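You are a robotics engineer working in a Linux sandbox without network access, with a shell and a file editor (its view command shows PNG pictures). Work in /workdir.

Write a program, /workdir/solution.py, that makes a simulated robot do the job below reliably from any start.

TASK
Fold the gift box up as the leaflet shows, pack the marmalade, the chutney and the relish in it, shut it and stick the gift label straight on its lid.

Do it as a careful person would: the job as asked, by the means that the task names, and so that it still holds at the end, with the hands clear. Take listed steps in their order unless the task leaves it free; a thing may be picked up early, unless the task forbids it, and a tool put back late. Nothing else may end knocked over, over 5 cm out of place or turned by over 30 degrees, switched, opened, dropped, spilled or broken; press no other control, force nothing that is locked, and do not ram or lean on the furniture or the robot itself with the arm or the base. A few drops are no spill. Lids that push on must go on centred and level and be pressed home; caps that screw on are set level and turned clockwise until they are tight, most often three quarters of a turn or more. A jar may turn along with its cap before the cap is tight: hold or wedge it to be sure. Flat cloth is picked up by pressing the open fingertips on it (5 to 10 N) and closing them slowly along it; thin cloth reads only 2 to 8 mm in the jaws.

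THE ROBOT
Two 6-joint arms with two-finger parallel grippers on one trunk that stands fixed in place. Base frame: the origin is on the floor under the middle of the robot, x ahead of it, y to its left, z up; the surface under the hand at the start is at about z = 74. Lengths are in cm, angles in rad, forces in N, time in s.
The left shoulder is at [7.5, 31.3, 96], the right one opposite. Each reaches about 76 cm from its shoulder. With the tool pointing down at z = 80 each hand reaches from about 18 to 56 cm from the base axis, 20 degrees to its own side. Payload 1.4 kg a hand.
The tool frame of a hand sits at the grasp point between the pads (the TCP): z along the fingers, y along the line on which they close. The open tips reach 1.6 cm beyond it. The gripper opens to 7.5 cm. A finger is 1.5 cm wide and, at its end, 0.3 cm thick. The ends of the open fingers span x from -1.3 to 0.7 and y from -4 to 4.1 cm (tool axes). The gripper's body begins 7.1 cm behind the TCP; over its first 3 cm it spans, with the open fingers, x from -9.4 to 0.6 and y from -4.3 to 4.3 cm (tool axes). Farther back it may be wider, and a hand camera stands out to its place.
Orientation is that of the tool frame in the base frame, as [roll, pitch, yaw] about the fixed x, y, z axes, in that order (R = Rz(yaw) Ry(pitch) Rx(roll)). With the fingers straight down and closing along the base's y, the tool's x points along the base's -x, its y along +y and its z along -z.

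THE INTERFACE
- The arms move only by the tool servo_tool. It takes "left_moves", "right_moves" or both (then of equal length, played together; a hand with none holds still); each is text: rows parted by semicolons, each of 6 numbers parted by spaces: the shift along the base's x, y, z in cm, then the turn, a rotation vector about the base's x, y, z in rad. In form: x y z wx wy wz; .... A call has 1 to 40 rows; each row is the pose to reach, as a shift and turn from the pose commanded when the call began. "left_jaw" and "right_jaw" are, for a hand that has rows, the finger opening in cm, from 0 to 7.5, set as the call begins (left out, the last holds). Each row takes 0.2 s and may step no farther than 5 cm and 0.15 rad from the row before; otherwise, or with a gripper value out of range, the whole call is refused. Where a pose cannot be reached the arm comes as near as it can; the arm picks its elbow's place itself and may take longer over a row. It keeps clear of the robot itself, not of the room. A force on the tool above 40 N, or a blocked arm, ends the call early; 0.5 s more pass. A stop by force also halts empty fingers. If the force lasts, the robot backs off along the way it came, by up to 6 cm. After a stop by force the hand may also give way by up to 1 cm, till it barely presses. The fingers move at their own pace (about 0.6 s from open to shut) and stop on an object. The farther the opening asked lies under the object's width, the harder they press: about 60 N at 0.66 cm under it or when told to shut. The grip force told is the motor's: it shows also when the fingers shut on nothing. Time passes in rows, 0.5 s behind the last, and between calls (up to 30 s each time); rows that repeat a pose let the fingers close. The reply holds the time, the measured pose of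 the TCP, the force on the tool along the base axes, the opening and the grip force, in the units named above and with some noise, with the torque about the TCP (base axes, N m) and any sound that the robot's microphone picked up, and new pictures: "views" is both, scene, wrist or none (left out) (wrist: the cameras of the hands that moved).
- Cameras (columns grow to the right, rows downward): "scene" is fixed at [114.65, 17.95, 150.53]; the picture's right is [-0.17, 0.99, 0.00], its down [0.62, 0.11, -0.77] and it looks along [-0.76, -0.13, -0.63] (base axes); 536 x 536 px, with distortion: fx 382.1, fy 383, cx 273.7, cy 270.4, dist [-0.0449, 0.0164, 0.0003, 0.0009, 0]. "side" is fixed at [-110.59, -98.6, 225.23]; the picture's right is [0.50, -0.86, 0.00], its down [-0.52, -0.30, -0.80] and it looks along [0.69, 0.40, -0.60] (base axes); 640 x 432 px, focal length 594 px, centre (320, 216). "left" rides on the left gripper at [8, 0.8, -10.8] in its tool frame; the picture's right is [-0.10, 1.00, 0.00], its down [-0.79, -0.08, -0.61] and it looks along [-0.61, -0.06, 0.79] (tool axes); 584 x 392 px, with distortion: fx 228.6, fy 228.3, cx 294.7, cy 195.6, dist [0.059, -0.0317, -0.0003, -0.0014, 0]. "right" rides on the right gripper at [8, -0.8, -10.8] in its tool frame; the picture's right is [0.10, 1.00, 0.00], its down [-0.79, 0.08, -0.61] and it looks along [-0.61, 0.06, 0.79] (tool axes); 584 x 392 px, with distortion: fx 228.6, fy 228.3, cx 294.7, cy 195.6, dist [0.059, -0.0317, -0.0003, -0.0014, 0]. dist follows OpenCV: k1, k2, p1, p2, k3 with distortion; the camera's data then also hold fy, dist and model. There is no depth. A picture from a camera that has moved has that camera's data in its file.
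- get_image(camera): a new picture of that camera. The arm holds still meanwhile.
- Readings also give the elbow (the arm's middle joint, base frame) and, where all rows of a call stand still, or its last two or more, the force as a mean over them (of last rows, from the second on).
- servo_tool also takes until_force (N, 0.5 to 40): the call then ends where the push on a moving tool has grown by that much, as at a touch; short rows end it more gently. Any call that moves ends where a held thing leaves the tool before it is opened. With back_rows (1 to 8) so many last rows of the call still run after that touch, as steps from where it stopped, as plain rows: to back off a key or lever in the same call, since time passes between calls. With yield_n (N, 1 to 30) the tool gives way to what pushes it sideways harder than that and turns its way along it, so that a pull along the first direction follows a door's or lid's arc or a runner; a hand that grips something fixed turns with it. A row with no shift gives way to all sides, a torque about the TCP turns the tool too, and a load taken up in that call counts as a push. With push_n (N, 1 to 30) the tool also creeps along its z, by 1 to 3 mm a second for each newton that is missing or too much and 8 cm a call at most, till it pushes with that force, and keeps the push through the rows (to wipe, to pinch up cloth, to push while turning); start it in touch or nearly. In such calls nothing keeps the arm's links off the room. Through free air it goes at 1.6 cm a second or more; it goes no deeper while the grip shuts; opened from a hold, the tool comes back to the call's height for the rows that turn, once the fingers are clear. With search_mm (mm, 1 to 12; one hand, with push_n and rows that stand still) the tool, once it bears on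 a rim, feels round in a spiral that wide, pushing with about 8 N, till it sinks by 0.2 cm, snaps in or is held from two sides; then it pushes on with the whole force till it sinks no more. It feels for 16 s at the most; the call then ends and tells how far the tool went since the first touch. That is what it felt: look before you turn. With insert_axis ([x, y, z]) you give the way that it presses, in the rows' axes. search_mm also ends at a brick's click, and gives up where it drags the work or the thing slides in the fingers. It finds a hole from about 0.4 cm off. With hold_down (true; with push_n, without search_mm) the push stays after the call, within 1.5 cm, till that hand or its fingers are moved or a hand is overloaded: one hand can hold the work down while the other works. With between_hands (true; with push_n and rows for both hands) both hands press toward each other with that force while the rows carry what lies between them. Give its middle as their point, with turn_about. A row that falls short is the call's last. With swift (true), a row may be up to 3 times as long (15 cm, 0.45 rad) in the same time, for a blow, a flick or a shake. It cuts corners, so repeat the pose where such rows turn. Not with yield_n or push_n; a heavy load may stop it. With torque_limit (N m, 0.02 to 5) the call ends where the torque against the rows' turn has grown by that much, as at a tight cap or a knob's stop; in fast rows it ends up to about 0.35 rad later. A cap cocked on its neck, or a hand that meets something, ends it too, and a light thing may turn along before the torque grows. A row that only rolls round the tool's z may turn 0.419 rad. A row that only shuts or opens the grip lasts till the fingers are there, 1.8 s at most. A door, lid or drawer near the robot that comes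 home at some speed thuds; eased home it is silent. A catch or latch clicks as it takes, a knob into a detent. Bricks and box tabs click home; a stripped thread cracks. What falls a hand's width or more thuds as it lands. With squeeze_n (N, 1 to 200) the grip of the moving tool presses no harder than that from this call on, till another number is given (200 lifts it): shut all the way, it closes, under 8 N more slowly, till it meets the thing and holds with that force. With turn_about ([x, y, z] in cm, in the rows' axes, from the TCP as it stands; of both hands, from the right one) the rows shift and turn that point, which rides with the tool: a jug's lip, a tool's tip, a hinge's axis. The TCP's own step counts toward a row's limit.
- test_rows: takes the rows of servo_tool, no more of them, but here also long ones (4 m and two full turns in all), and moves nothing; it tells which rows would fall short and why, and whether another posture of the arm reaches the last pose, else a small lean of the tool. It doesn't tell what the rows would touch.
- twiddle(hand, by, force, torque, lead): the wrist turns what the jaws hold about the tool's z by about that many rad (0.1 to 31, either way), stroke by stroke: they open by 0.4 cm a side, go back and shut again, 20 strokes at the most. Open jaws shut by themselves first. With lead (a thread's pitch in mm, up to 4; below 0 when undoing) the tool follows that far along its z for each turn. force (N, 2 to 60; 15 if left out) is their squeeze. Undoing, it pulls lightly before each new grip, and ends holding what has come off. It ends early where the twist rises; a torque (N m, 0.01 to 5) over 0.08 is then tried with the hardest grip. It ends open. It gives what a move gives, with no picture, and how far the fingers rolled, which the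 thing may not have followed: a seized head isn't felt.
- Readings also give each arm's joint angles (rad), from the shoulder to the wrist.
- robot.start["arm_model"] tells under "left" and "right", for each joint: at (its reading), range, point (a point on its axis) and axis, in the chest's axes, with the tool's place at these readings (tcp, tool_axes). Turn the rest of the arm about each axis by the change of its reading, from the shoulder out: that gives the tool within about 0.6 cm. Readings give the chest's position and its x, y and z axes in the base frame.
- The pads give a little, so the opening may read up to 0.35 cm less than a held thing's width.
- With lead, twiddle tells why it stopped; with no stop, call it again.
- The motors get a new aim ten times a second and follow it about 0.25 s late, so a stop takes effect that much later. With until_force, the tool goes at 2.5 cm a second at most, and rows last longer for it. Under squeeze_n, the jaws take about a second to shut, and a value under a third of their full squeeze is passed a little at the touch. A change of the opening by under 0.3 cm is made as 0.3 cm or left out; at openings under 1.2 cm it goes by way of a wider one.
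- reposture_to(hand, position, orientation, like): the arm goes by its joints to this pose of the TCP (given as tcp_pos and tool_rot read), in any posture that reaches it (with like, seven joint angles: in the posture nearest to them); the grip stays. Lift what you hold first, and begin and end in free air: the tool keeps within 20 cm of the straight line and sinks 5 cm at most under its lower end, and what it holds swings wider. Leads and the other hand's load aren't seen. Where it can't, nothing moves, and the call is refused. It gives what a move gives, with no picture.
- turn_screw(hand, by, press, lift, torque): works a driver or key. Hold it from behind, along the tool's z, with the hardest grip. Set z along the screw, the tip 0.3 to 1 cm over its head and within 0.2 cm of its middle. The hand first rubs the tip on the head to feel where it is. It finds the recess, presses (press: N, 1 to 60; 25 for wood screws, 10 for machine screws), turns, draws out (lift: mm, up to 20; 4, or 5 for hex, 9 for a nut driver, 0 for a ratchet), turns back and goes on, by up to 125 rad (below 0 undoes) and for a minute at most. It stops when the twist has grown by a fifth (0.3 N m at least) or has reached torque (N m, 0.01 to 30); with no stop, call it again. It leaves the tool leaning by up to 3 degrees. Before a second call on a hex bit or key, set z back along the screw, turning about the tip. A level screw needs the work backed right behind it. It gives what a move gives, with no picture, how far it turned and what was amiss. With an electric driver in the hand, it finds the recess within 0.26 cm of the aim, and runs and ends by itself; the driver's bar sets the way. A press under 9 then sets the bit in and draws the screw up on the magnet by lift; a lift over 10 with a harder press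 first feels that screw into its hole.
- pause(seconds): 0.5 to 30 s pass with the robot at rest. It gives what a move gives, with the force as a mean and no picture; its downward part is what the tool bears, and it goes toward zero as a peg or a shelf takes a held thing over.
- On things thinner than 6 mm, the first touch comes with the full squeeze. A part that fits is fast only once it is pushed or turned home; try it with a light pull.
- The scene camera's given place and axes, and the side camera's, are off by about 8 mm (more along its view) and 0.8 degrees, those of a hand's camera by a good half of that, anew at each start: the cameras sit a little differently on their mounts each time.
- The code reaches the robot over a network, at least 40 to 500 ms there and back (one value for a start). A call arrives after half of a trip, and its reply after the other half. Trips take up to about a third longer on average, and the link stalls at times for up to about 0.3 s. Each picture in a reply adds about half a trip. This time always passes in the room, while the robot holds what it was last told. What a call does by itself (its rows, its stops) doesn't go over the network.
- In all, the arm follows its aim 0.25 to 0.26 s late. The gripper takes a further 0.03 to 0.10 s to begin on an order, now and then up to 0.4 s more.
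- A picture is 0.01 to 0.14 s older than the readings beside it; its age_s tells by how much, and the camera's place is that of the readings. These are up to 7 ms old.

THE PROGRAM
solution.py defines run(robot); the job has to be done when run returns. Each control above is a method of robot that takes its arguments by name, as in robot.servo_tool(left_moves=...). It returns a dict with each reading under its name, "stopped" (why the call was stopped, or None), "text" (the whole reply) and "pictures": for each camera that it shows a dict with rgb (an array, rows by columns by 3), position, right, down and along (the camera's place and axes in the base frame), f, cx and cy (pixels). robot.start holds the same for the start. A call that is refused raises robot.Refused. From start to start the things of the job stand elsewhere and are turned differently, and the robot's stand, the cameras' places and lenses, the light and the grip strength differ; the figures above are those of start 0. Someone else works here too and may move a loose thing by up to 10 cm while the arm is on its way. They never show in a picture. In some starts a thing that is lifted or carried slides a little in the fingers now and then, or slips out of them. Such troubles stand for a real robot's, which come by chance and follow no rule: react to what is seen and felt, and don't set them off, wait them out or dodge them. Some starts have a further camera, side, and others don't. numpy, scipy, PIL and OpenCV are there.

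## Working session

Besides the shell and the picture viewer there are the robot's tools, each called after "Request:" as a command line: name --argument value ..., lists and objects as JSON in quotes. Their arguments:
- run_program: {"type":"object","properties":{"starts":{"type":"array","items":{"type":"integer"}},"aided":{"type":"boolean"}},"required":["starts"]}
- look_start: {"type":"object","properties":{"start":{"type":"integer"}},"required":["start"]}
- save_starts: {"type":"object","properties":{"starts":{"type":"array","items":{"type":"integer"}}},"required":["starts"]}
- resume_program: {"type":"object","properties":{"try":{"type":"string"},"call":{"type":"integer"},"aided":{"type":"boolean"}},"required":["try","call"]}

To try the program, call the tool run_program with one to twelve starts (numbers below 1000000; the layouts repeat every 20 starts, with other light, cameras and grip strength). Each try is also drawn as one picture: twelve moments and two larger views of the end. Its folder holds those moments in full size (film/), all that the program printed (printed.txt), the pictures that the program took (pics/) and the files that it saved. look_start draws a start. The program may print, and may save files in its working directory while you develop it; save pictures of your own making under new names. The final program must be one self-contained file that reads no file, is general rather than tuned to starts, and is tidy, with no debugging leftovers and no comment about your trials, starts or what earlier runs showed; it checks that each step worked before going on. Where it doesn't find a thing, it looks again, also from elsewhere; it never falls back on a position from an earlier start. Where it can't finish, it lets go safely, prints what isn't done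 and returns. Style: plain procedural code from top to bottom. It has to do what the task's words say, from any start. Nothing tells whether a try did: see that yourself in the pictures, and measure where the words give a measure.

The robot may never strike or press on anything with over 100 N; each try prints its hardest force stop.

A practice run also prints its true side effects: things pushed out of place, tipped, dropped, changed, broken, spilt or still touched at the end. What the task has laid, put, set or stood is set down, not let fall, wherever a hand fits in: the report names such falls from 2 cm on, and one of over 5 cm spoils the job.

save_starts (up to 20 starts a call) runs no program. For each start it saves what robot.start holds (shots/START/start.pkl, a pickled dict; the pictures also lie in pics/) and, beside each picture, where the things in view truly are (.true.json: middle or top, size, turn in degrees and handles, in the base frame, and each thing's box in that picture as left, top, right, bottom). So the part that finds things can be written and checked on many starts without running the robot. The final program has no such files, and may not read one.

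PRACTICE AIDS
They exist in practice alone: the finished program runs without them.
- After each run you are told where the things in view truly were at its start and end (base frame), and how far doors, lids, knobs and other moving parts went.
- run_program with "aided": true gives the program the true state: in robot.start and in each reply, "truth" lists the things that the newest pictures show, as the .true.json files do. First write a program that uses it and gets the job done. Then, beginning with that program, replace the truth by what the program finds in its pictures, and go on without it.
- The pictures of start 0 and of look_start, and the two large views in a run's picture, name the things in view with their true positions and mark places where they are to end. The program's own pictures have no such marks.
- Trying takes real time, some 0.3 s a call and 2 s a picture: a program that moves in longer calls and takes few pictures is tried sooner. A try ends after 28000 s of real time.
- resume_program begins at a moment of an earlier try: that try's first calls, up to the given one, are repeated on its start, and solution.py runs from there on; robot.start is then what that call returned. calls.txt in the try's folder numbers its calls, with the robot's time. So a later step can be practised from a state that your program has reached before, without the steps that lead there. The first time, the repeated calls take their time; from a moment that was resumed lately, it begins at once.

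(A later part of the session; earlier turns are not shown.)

```bash
cd /workdir && sed -n 1,94p src/f_track.py; for s in 19; do echo "== $s"; ./lg 108 $s 190 | sed -n '/shut_lid/,$p' | grep -v "reposture"; done
```

```text
# ---------------------------------------------------------------- following the card
# A state of the card: x, y, the base's turn and each further panel's fold, in degrees.

NAMES = list(PANELS)
STATE = ['x', 'y'] + NAMES


def card_marks():
    """Points on the cut edges and points within the panels: the panel's number, the place and the way out of the panel."""
    edges, faces = [], []
    for k, (name, panel) in enumerate(PANELS.items()):
        points, normals = edge_samples(panel.corners, 0.9, 1, 0.4)
        kin = [PANELS[near].corners for near in PANELS if near == panel.parent or PANELS[near].parent == name]
        cut = np.min([outside(corners, points + 0.2 * normals) for corners in kin], 0) > 0
        edges += [(k, *point, CARD / 2, *normal, 0) for point, normal in zip(points[cut], normals[cut])]
        faces += [(k, *point, CARD / 2, 0, 0, 0) for depth in (0.7, 2.5) for point in (points - depth * normals)[cut][::2] if outside(panel.corners, point) < -0.6]
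    return np.array(edges), np.array(faces)


EDGE_MARKS, FACE_MARKS = card_marks()


def card_cues(view):
    """For each pixel, how much it is card, and how plain an edge of the card is there, as a tensor over the edge's direction."""
    rgb, red = hues(view)
    card = likeness(view, 'card')
    shades = np.dstack([np.clip(red, 0.2, 0.6) / 0.02, np.log(rgb[..., 0] + 25) / 0.05])
    dx, dy = (cv2.Sobel(shades, -1, 1 - k, k) / 8 for k in (0, 1))
    tensor = np.dstack([(dx * dx).sum(2), 2 * (dx * dy).sum(2), (dy * dy).sum(2)])
    tensor *= ((cv2.dilate(card, np.ones((5, 5))) > 0) / (tensor[..., 0] + tensor[..., 2] + 2))[..., None]
    return np.dstack([card, tensor - [0.2, 0, 0.2]]).astype(np.float32) * view.clear[..., None]


def state_frames(states):
    frames = {'base': pose(turn(EZ, states[:, 2] * DEG), states[:, :3] * [1, 1, 0] + TABLE * EZ)}
    for name, angles in zip(NAMES[1:], states.T[3:]):
        panel = PANELS[name]
        frames[name] = frames[panel.parent] @ placed(turn([panel.out[1], -panel.out[0], 0], angles * DEG), panel.hinge, panel.hinge)
    return np.stack(list(frames.values()), 1)


def place_marks(frames, marks, eye):
    """Where the marks lie on the faces that are turned to an eye, the ways out of the panels and the faces' normals."""
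    own = frames[:, marks[:, 0].astype(int), :3]
    points, out = (np.einsum('kpij,pj->kpi', own[..., :3], part) for part in (marks[:, 1:4], marks[:, 4:]))
    facing = own[..., 2] * np.sign(((eye - points - own[..., 3]) * own[..., 2]).sum(2, keepdims=True))
    return points + own[..., 3] + facing * CARD / 2, out, facing


def across_edges(view, points, out, facing):
    """The marks' pixels, and the ways in the picture that lead straight out over their edges."""
    pixels = project(view, points)
    along = project(view, points + 0.1 * np.cross(facing, out)) - pixels
    return pixels, along[..., ::-1] * [-1, 1] / np.sqrt((along ** 2).sum(-1, keepdims=True) + 0.003)


def unhidden(frames, points, eye):
    """Which points no panel hides from an eye."""
    seen = np.ones(points.shape[:2], bool)
    for panel, back in zip(PANELS.values(), np.linalg.inv(frames).swapaxes(0, 1)):
        far, near = apply(back, points), apply(back, eye[None])
        above, eye_above = far[..., 2:] - CARD / 2, near[..., 2:] - CARD / 2
        behind = (above * np.sign(eye_above) < -0.1)[..., 0]
        seen[behind] &= outside(panel.corners, (far + (near - far) * above / (above - eye_above + 1e-9))[behind]) > 0.1
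    return seen


def agreement(sights, states, panels=NAMES, edges=True, alike=False):
    """How well each of the states puts some panels where the pictures show card and edges of card."""
    frames, numbers = state_frames(states), [NAMES.index(name) for name in panels]
    on_edges, on_faces = (marks[np.isin(marks[:, 0], numbers)] for marks in (EDGE_MARKS, FACE_MARKS))
    total, own = np.zeros(len(states)), slice(1 if alike else None)
    for view, cues in sights:
        eye = view.pose[:3, 3]
        points = place_marks(frames, on_faces, eye)[0]
        pixels = project(view, points)
        total += (0.5 * np.minimum(sample(cues, pixels)[..., 0], not edges) * in_picture(view, pixels) + np.minimum(points[..., 2] - TABLE - 0.2, 0)).sum(1)
        if edges:
            marks = place_marks(frames, on_edges, eye)
            pixels, ways = across_edges(view, *marks)
            plain = (sample(cues, pixels)[..., 1:] * ways[..., [0, 0, 1]] * ways[..., [0, 1, 1]]).sum(2)
            total += (plain * in_picture(view, pixels) * unhidden(frames[own], marks[0][own], eye)).sum(1)
    return total


def varied(state, names, changes):
    states = np.tile(state, (len(changes) + 1, 1))
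    states[1:, [STATE.index(name) for name in names]] += changes
    return states


def seek_pose(sights, state, sizes, reach=1, **options):
    for size in sizes:
        states = varied(state, STATE[:3], size * np.mgrid[(slice(-reach, reach + 1),) * 3].reshape(3, -1).T * [1, 1, 2.5])
== 19
702 ## 1409s shut_lid l 
702 fold its wing l 0.81 (8.8 7.4 13.2 z-0-6-7 x+0-7+6)
702 fold its wing r 1.00 (6.0 -7.4 13.8 z-0+8-4 x-0-4-8)
706 glance 0.44 [0.06 -0.13]
708 lid at [6.02 7.39 13.97] lag [-0.04 0.03 -0.16] rot [0. -0. -1.] F [7. 1. 0.] gap 0.25 36.5
712 clamp at [6.1 -6.47 13.99] lag [-0.12 0.25 -0.17] rot [-0. -1. 0.] F [-2. -1. -1.] gap 0.0 31.5
718 clamp at [5.98 6.41 13.94] lag [0.01 -0.19 -0.12] rot [-0. -0. 0.] F [6. 1. -1.] gap 0.0 46.0
725 ## > q0.46 37 6 13 (-4.4 0.3 14) lfe=84(90) lw=0(95) lid=32(45) rbe=83(90) rfe=85(90) rw=24(175) tuck=-17(-13)
725 ## 1476s TROUBLE a wing is not in the box
735 ## > q0.35 37 6 6 (-0.7 0.4 -6) back=93(89) lbe=85(90) lfe=84(90) li=86(90) lt=86(90) lid=12(32) rbe=85(90) rfe=81(90) ro=105(90) TRUE ro=90 li=93 off 0.3 -0.1 0.2
735 no room: the right hand has no room to fold the flap
```

```bash
cd /workdir && wc -l src/*.py
```

```text
   150 src/a_kin.py
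   249 src/b_box.py
   264 src/c_ctl.py
    59 src/d_cam.py
   186 src/e_see.py
    70 src/f_things.py
   244 src/f_track.py
   447 src/g_fold.py
    87 src/h_pack.py
   128 src/i_shut.py
    97 src/j_label.py
   175 src/k_job.py
   111 src/z_dbg.py
  2267 total
```

```bash
cd /workdir && cat src/a_kin.py src/b_box.py
```

```text
"""Folds the gift box, packs the three jars, shuts the lid and sticks the label on it."""
import re
from collections import Counter, namedtuple
from contextlib import suppress
from copy import deepcopy
from functools import lru_cache, partial
from itertools import combinations, groupby

import cv2
import numpy as np
from scipy.optimize import least_squares
from scipy.spatial.distance import cdist
from scipy.spatial.transform import Rotation

DEG = np.pi / 180
TABLE = 74.0
SIDE = {'left': 1, 'right': -1}
EX, EY, EZ = np.eye(3)
ZERO = np.zeros(3)
S = {}  # what is known of the robot and of the things on the table


class Trouble(Exception):
    """A step could not be done."""


# ---------------------------------------------------------------- poses

def unit(v):
    return np.asarray(v, float) / np.linalg.norm(v, axis=-1, keepdims=True)


def wrap(angle):
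    return (angle + np.pi) % (2 * np.pi) - np.pi


def turn(axis, angle):
    """Rotation matrix, or a stack of them, about a unit axis."""
    angle = np.asarray(angle, float)[..., None, None]
    K = np.array([[0, -axis[2], axis[1]], [axis[2], 0, -axis[0]], [-axis[1], axis[0], 0]])
    return np.eye(3) + np.sin(angle) * K + (1 - np.cos(angle)) * (K @ K)


def rotvec(v):
    return cv2.Rodrigues(np.asarray(v, float))[0]


def logrot(R):
    return Rotation.from_matrix(R).as_rotvec()


def pose(R, p):
    T = np.zeros(np.broadcast_shapes(np.shape(R)[:-2], np.shape(p)[:-1]) + (4, 4))
    T[..., :3, :3], T[..., :3, 3], T[..., 3, 3] = R, p, 1
    return T


def shift(p):
    return pose(np.eye(3), p)


def on_table(x, y, yaw):
    return pose(turn(EZ, yaw), [x, y, TABLE])


def heading(T):
    return np.arctan2(T[1, 0], T[0, 0])


def inv(T):
    return pose(T[:3, :3].T, -T[:3, :3].T @ T[:3, 3])


def apply(T, points):
    points = np.asarray(points, float)
    if T.ndim == 2:
        return (points.reshape(-1, 3) @ T[:3, :3].T + T[:3, 3]).reshape(points.shape)
    return points @ np.swapaxes(T[..., :3, :3], -1, -2) + (T[..., None, :3, 3] if points.ndim > 1 else T[..., :3, 3])


def nudge(T, x):
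    return T @ pose(rotvec(x[3:]), x[:3])


def placed(R, p, point):
    """The pose with axes R that has its own point at p."""
    return pose(R, p - R @ np.asarray(point, float))


# ---------------------------------------------------------------- the arms' kinematics

DOWN = np.diag([-1., 1., -1.])
TIP = np.array([0, 0, 1.6])
Q_LOW = np.array([-2.583, -1.536, 0.035, -1.536, 0.035, -2.059])
Q_HIGH = np.array([3.019, 2.059, 3.054, 1.536, 3.107, 2.059])
AXES = {hand: [-s * EZ, EY, EY, EY, s * EZ, -s * EX] for hand, s in SIDE.items()}
MASSES = [(1, 1.24, [0, 0, 13.2]), (2, 0.85, [12.2, 0, 5.4]), (3, 0.46, [5.8, 0, 3]), (4, 0.35, [3.5, 0, 0]), (5, 0.75, [9, 0, 0])]
STIFFNESS = np.array([8000., 8000, 8000, 1000, 1000, 1000])  # N cm per rad


def links(hand, q):
    """Frames of the six joints and of the tool."""
    places = [[6, 30 * SIDE[hand], 96], [2, 0, 0], [0, 0, 26.4], [24.5, 0, 6], [7.4, 0, 0], [0, 0, 0]]
    frames = [S[hand]['base']]
    for j, zero in enumerate([0, 0, np.pi / 2, 0, np.pi / 2, 0]):
        frames.append(frames[-1] @ pose(turn(AXES[hand][j], q[..., j] - zero), places[j]))
    return frames[1:] + [frames[-1] @ pose(turn(EY, np.pi / 2), [16.63, 0, -4.4])]


def fk(hand, q):
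    return links(hand, q)[-1]


def ik(hand, T):
    """Joint angles for tool poses, and the least margin to a limit (below 0: out of reach)."""
    s, T = SIDE[hand], inv(S[hand]['base']) @ T
    x, y, z = np.moveaxis(apply(T, [-4.4, 0, -16.63]) - [6, 30 * s, 96], -1, 0)
    yaw = np.arctan2(y, x)
    R = turn(EZ, -yaw) @ T[..., :3, :3] @ turn(EY, -np.pi / 2)
    pitch = wrap(np.arctan2(-R[..., 2, 0], R[..., 0, 0]) - np.pi / 2) + np.pi / 2
    aside = np.arcsin(np.clip(R[..., 1, 0], -1, 1))
    R = turn(EZ, -aside) @ turn(EY, -pitch) @ R
    roll = np.arctan2(R[..., 2, 1], R[..., 1, 1])
    out, up = np.hypot(x, y) - 2 - 7.4 * np.cos(pitch), z + 7.4 * np.sin(pitch)
    upper, fore, span = 26.4, np.hypot(24.5, 6), np.hypot(out, up)
    bend = np.arccos(np.clip((span ** 2 - upper ** 2 - fore ** 2) / (2 * upper * fore), -1, 1))
    shoulder = np.arctan2(out, up) - np.arctan2(fore * np.sin(bend), upper + fore * np.cos(bend))
    elbow = bend + np.arctan2(6, 24.5)
    q = np.stack([-s * yaw, shoulder, elbow, pitch - shoulder - elbow + np.pi / 2, np.pi / 2 + s * aside, -s * roll], -1)
    return q, np.minimum(np.minimum(q - Q_LOW, Q_HIGH - q).min(-1), (upper + fore - span) / 10)


def give(hand, q, force, point):
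    """How far the joints give when a point of the tool pushes with a force."""
    frames = links(hand, q)
    at = (frames[6][..., :3, :3] @ np.asarray(point)[..., None])[..., 0] + frames[6][..., :3, 3]
    torques = [(np.cross(at - T[..., :3, 3], force) * (T[..., :3, :3] @ axis)).sum(-1) for T, axis in zip(frames, AXES[hand])]
    return np.stack(torques, -1) / STIFFNESS


def gravity(hand, q):
    """Torques of the arm's own weight, in N m."""
    frames, torques = links(hand, q), np.zeros(6)
    for k, mass, middle in MASSES:
        for j in range(1, k + 1):
            axis, arm = frames[j][:3, :3] @ AXES[hand][j], apply(frames[k], middle) - frames[j][:3, 3]
            torques[j] += 0.0981 * mass * (arm[0] * axis[1] - arm[1] * axis[0])
    return torques


# ---------------------------------------------------------------- the blank
# The box's frame: x from the front wall to the back wall, y to the left, z up from the table.

CARD = 0.28
Panel = namedtuple('Panel', 'parent hinge out corners')  # as it lies flat: a point of its crease, the way from there, its outline


def whole(half):
    return half + [(x, -y) for x, y in half[::-1] if y]


def cut_blank():
    panels = {'base': (None, (0, 0), EX, whole([(-5.65, 9.82), (5.65, 9.82)])),
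              'front': ('base', (-5.65, 0), -EX, whole([(-12.1, 9.49), (-5.65, 9.49)])),
              'back': ('base', (5.65, 0), EX, whole([(5.65, 9.49), (12.13, 9.49)])),
              'lid': ('back', (12.13, 0), EX, whole([(12.13, 8.72), (23.13, 8.72)])),
              'tuck': ('lid', (23.13, 0), EX, whole([(23.13, 8.25), (26.9, 8.25), (27.9, 7.98), (28.63, 7.25), (28.9, 6.25)]))}
    ear = [(6.1, 9.49), (6.1, 14.25), (6.5, 14.67), (10.27, 14.67), (11.78, 12.1), (11.9, 9.49)]
    wing = [(12.4, 8.72), (12.85, 10.45), (13.9, 11.93), (15.4, 13.15), (17.1, 14.25), (20.42, 14.25), (22.4, 8.72)]
    for side, s in SIDE.items():
        for name, parent, x, corners in [('front ear', 'front', -5.65, [(-x, y) for x, y in ear[::-1]]), ('back ear', 'back', 5.65, ear), ('wing', 'lid', 12.13, wing),
                                         ('outer', 'base', 0, [(-5.77, 9.82), (-5.77, 16.33), (5.77, 16.33), (5.77, 9.82)]),
                                         ('top', side + ' outer', 0, [(-5.39, 16.33), (-5.39, 17), (5.39, 17), (5.39, 16.33)]),
                                         ('inner', side + ' top', 0, [(-5.39, 17), (-5.09, 23.2), (5.09, 23.2), (5.39, 17)])]:
            panels[side + ' ' + name] = (parent, (x, s * corners[0][1]), s * EY, [(x, s * y) for x, y in corners[::s]])
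    return {name: Panel(parent, np.r_[hinge, CARD / 2], out, np.array(corners)) for name, (parent, hinge, out, corners) in panels.items()}


PANELS = cut_blank()


@lru_cache(4096)
def hinged(name, degrees):
    panel = PANELS[name]
    return placed(turn([panel.out[1], -panel.out[0], 0], degrees * DEG), panel.hinge, panel.hinge)


def panel_frames(changes=None):
    """For each panel, the pose that takes it from the flat blank to where it is; changes may give other folds (degrees) and another 'box' pose."""
    folds = {**S['folds'], 'box': S['box'], **(changes or {})}
    frames = {None: folds['box']}
    for name, panel in PANELS.items():
        frames[name] = frames[panel.parent] @ hinged(name, folds[name])
    del frames[None]
    return frames


def crease(name, changes=None):
    """Frame on a panel's crease: x along the unfolded panel, y along the crease, z to the side that it folds to."""
    panel = PANELS[name]
    return panel_frames(changes)[panel.parent] @ pose(np.array([panel.out, np.cross(EZ, panel.out), EZ]).T, panel.hinge)


def lying(least=0.97):
    """The panels that are about level."""
    return tuple(name for name, frame in panel_frames().items() if abs(frame[2, 2]) > least)


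def folded(degrees):
    return turn(-EY, np.asarray(degrees) * DEG)


def edge_normals(corners):
    along = unit(np.roll(corners, -1, 0) - corners)
    return np.c_[-along[:, 1], along[:, 0]]


def outside(corners, points):
    """About how far points lie outside a convex, clockwise outline."""
    normals = edge_normals(corners)
    beyond = normals @ np.reshape(points[..., :2], (-1, 2)).T - (corners * normals).sum(1)[:, None]
    return beyond.max(0).reshape(points.shape[:-1])


def panel_length(name):
    return ((PANELS[name].corners - PANELS[name].hinge[:2]) @ PANELS[name].out[:2]).max()


def roll(side):
    """How far a side's inner wall is turned against its outer wall."""
    return S['folds'][side + ' top'] + S['folds'][side + ' inner']


def locked(side):
    return S[side]['clicked'] and S['folds'][side + ' outer'] > 75


def rest_after(name, degrees):
    """Where a panel springs back to from an angle."""
    return max(S['folds'][name], 0.58 * (degrees - 14)) if degrees >= 0 else min(S['folds'][name], 0.58 * (degrees + 14))


def resistance(name, degrees, farthest=None):
    """The torque, in N cm, with which a crease resists being held at an angle, also on the way back from a farther one; it softens as it takes a set."""
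    panel, rest = PANELS[name], rest_after(name, farthest or degrees)
    return np.ptp(panel.corners @ panel.out[1::-1]) * (np.interp(max(abs(rest), S['worn'][name]), [0, 27], [0.073, 0.0125]) * (degrees - rest) + 0.08 * np.sign(degrees - (farthest or rest)))


def note_fold(name, degrees):
    S['folds'][name] = rest_after(name, degrees)
    S['worn'][name] = max(S['worn'][name], abs(S['folds'][name]))


# ---------------------------------------------------------------- room to move

def balls(xs, ys, zs, radius, margin):
    return [(x, y, z, radius, margin) for x in xs for y in ys for z in zs]


FINGER = np.array(balls([-.3, .3], [.15], [1.35], .3, .2) + balls([-1.1, -.4, .2], [.2], [.5], .4, .25) + balls([-2, -1, .1], [.35], [-.6], .5, .3)
                  + balls([-3.1, -1.6, -.1], [.5], [-1.9], .7, .4) + balls([-4.4, -2.4, -.4], [.85], [-3.3], 1, .5)
                  + balls([-6.6, -4.6, -2.6, -.7], [1.25], [-4.9], 1.3, .6) + balls([-8.2, -5.7, -3.2, -.9], [1.4], [-6.4], 1.6, .7))
PALM = np.array(balls([-8, -5.6, -3.2, -.9], [-2.9, 0, 2.9], [-7.4], 1.7, .7) + balls([-4.4], [0], [-10.5, -13.5, -16.6], 3.3, .9)
                + balls([0, 2, 4, 6], [0], [-12.4], 1.2, .9) + balls([8.6], [0], [-11.8], 2.1, .9))
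WRIST = np.array([(3.7, 0, 1, 3.6, 1.2), (3.2, 0, 6.5, 3.8, 1.2), (7.4, 0, 6.5, 4.1, 1.2)])
FOREARM = np.array([(0, 0, 0, 6.5, 1.2), (4.5, 0, 5, 5.2, 1.2), (24.5, 0, 6, 4.5, 1.2)] + balls([8, 12, 16, 20], [0], [6], 3.8, 1.2))
LOAD = np.array([(-4.4, 0, -12, 3.1, 1)])  # while the hand is empty, this ball lies within it
RADII, MARGINS = np.concatenate([FINGER, FINGER, PALM, LOAD, WRIST, FOREARM])[:, 3:].T
ON_FINGER = np.arange(len(RADII)) < 2 * len(FINGER)
ON_CAMERA = 2 * len(FINGER) + len(PALM) - 1
BULKY = (RADII > 0.9) | (RADII < 0.35)
Block = namedtuple('Block', 'pose low high')
TRUNK = [Block(np.eye(4), [-8, -43, 80], [17, 43, 86]), Block(np.eye(4), [-5, -5, 80], [5, 5, 200])]

# A tool pose, the jaws' opening, the push and the tool's point that gives it, the folds that differ there and the panels that the fingers may touch.
Step = namedtuple('Step', 'pose jaw force point folds touch', defaults=(0, ZERO, TIP, None, ()))


def other(hand):
    return 'left' if hand == 'right' else 'right'


def body(hand, q, jaw):
    """Middles of the balls that cover the arm from its elbow on."""
    frames = links(hand, q)
    finger = FINGER[:, :3] + np.multiply.outer(jaw, EY / 2)[..., None, :]
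    parts = [(6, finger), (6, finger * [1, -1, 1]), (6, PALM[:, :3]), (6, [S[hand]['load']]), (3, WRIST[:, :3]), (2, FOREARM[:, :3])]
    return np.concatenate([apply(frames[k], points) for k, points in parts], -2)


def block_distance(block, points):
    points = np.moveaxis(apply(inv(block.pose), points), -1, 0)
    beyond = np.array([np.maximum(low - part, part - high) for part, low, high in zip(points, block.low, block.high)])
    return np.sqrt((np.maximum(beyond, 0) ** 2).sum(0)) + np.minimum(beyond.max(0), 0)


def panel_distance(name, frame, points):
    points = apply(inv(frame), points)
    return np.hypot(np.maximum(outside(PANELS[name].corners, points), 0), points[..., 2] - CARD / 2) - CARD / 2


def arms_gap(middles, others):
    these = middles[..., BULKY, :]
    gaps = (cdist(others[BULKY], these.reshape(-1, 3)) - RADII[BULKY, None]).min(0)
    return (gaps.reshape(these.shape[:-1]) - RADII[BULKY]).min(-1)


def bodies(hand, step):
    """The arm's balls as they truly are and as they are commanded, and the least margin to a joint's limit."""
    q, margin = ik(hand, step.pose)
    middles = body(hand, q, step.jaw)
    q = q - S[hand]['offset'] + (give(hand, q, step.force, step.point) if np.any(step.force) else 0)
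    aimed = apply(inv(S[hand]['base']), body(hand, q, step.jaw))
    return middles, aimed, np.minimum(margin, np.minimum(q - Q_LOW, Q_HIGH - q).min(-1))


def arms_slack(these, those):
    return np.minimum(arms_gap(these[0], those[0]) - 1.5, arms_gap(these[1], those[1]) - 2.5)


def card_slack(middles, frames, touch):
    gaps = [panel_distance(name, frame, middles) + (name in touch) * ON_FINGER * 9 for name, frame in frames.items()]
    return (np.min(gaps, 0) - RADII - MARGINS).min(-1)


def slack(hand, step, alone=False):
    """Room to spare, in cm, for a step or a stack of like steps; below 0 the arm is too near to something or to a limit."""
    middles, aimed, margin = bodies(hand, step)
    gaps = np.min([middles[..., 2] - TABLE + 0.6 * ON_FINGER] + [block_distance(block, middles) - S['caution'] for block in S['blocks'].values()], 0)
    own = np.linalg.norm(aimed[..., ON_CAMERA, None, :] - aimed[..., -len(FOREARM):, :], axis=-1) - RADII[ON_CAMERA] - FOREARM[:, 3]
    borne = 1 - outside(S['table'], step.pose[..., :3, 3]) + 999 * (np.asarray(step.force)[..., 2] > -5)
    return np.min([(gaps - RADII - MARGINS).min(-1), borne, card_slack(middles, panel_frames(step.folds), step.touch), 20 * margin - 1 - S['caution'], own.min(-1) - 0.5]
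                  + [(block_distance(block, points) - RADII).min(-1) - 0.8 - S['caution'] for block in TRUNK for points in (middles, aimed)]
                  + ([] if alone else [arms_slack((middles, aimed), S[other(hand)]['body'])]), 0)


def slack_of_reachable(hand, step, wanted=True, alone=False):
    spare = np.full(len(step.pose), -9.0)
    able = wanted & (ik(hand, step.pose)[1] > 0.04)
    if able.any():
        parts = [np.asarray(part)[able] if np.ndim(part) > plain else part for part, plain in zip(step, (2, 0, 1, 1))]
        spare[able] = slack(hand, Step(*parts, *step[4:]), alone)
    return spare


def tightness(spare):
    return np.exp(-2 * np.maximum(spare, -8))


def rate(hand, plans, alone):
    """The room that each of several plans with like steps has at each step; alone leaves the other arm aside."""
    spare = [np.zeros(len(plans))]
    for steps in zip(*plans):
        stack = Step(*(np.array(part) for part in list(zip(*steps))[:4]), *steps[0][4:])
        spare.append(slack_of_reachable(hand, stack, spare[-1] > -2, alone))
    return np.array(spare[1:])


def joint_distance(a, b):
    return np.linalg.norm((a - b) * [40, 40, 35, 25, 20, 10], axis=-1)


def joint_line(a, b, spacing):
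    return np.linspace(a, b, int(joint_distance(a, b) / spacing) + 2)[1:]


def find_way(hand, start, goal, jaw):
    """Joint angles to pass through on a free way: two random trees are grown till they meet, and the corners are cut."""
    def spare(q):
        return slack(hand, Step(fk(hand, q), jaw))
    ends = [(q, spare(q) - 0.15) for q in (start, goal)]

    def free(a, b):
        q = joint_line(a, b, 1.0)
        return (spare(q) >= np.min([np.minimum(room + 0.06 * joint_distance(q, end), 1.0) for end, room in ends], 0)).all()
    if free(start, goal):
        return [goal]
    chance = np.random.default_rng(0)
    trees = [[[start]], [[goal]]]
    for count in range(3000):
        tree, far_tree = trees[count % 2], trees[1 - count % 2]
        branch = tree[chance.integers(len(tree))]
        size = chance.choice([2, 5, 10])
        T = fk(hand, branch[-1])
        q, margin = ik(hand, pose(rotvec(chance.normal(0, 0.03 * size, 3)) @ T[:3, :3], T[:3, 3] + size * (chance.normal(0, 0.7, 3) + 0.6 * EZ)))
        if margin < 0.1 or not free(branch[-1], q):
            continue
        tree.append(branch + [q])
        for far in sorted(far_tree, key=lambda far: joint_distance(far[-1], q))[:3]:
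            if free(q, far[-1]):
                way = (tree[-1] + far[::-1])[::-1 if count % 2 else 1]
                short, at = [], 0
                while at < len(way) - 1:
                    at = next(k for k in range(len(way) - 1, at, -1) if k == at + 1 or free(way[at], way[k]))
                    short.append(way[at])
                return short
    raise Trouble('the %s hand finds no free way' % hand)
```

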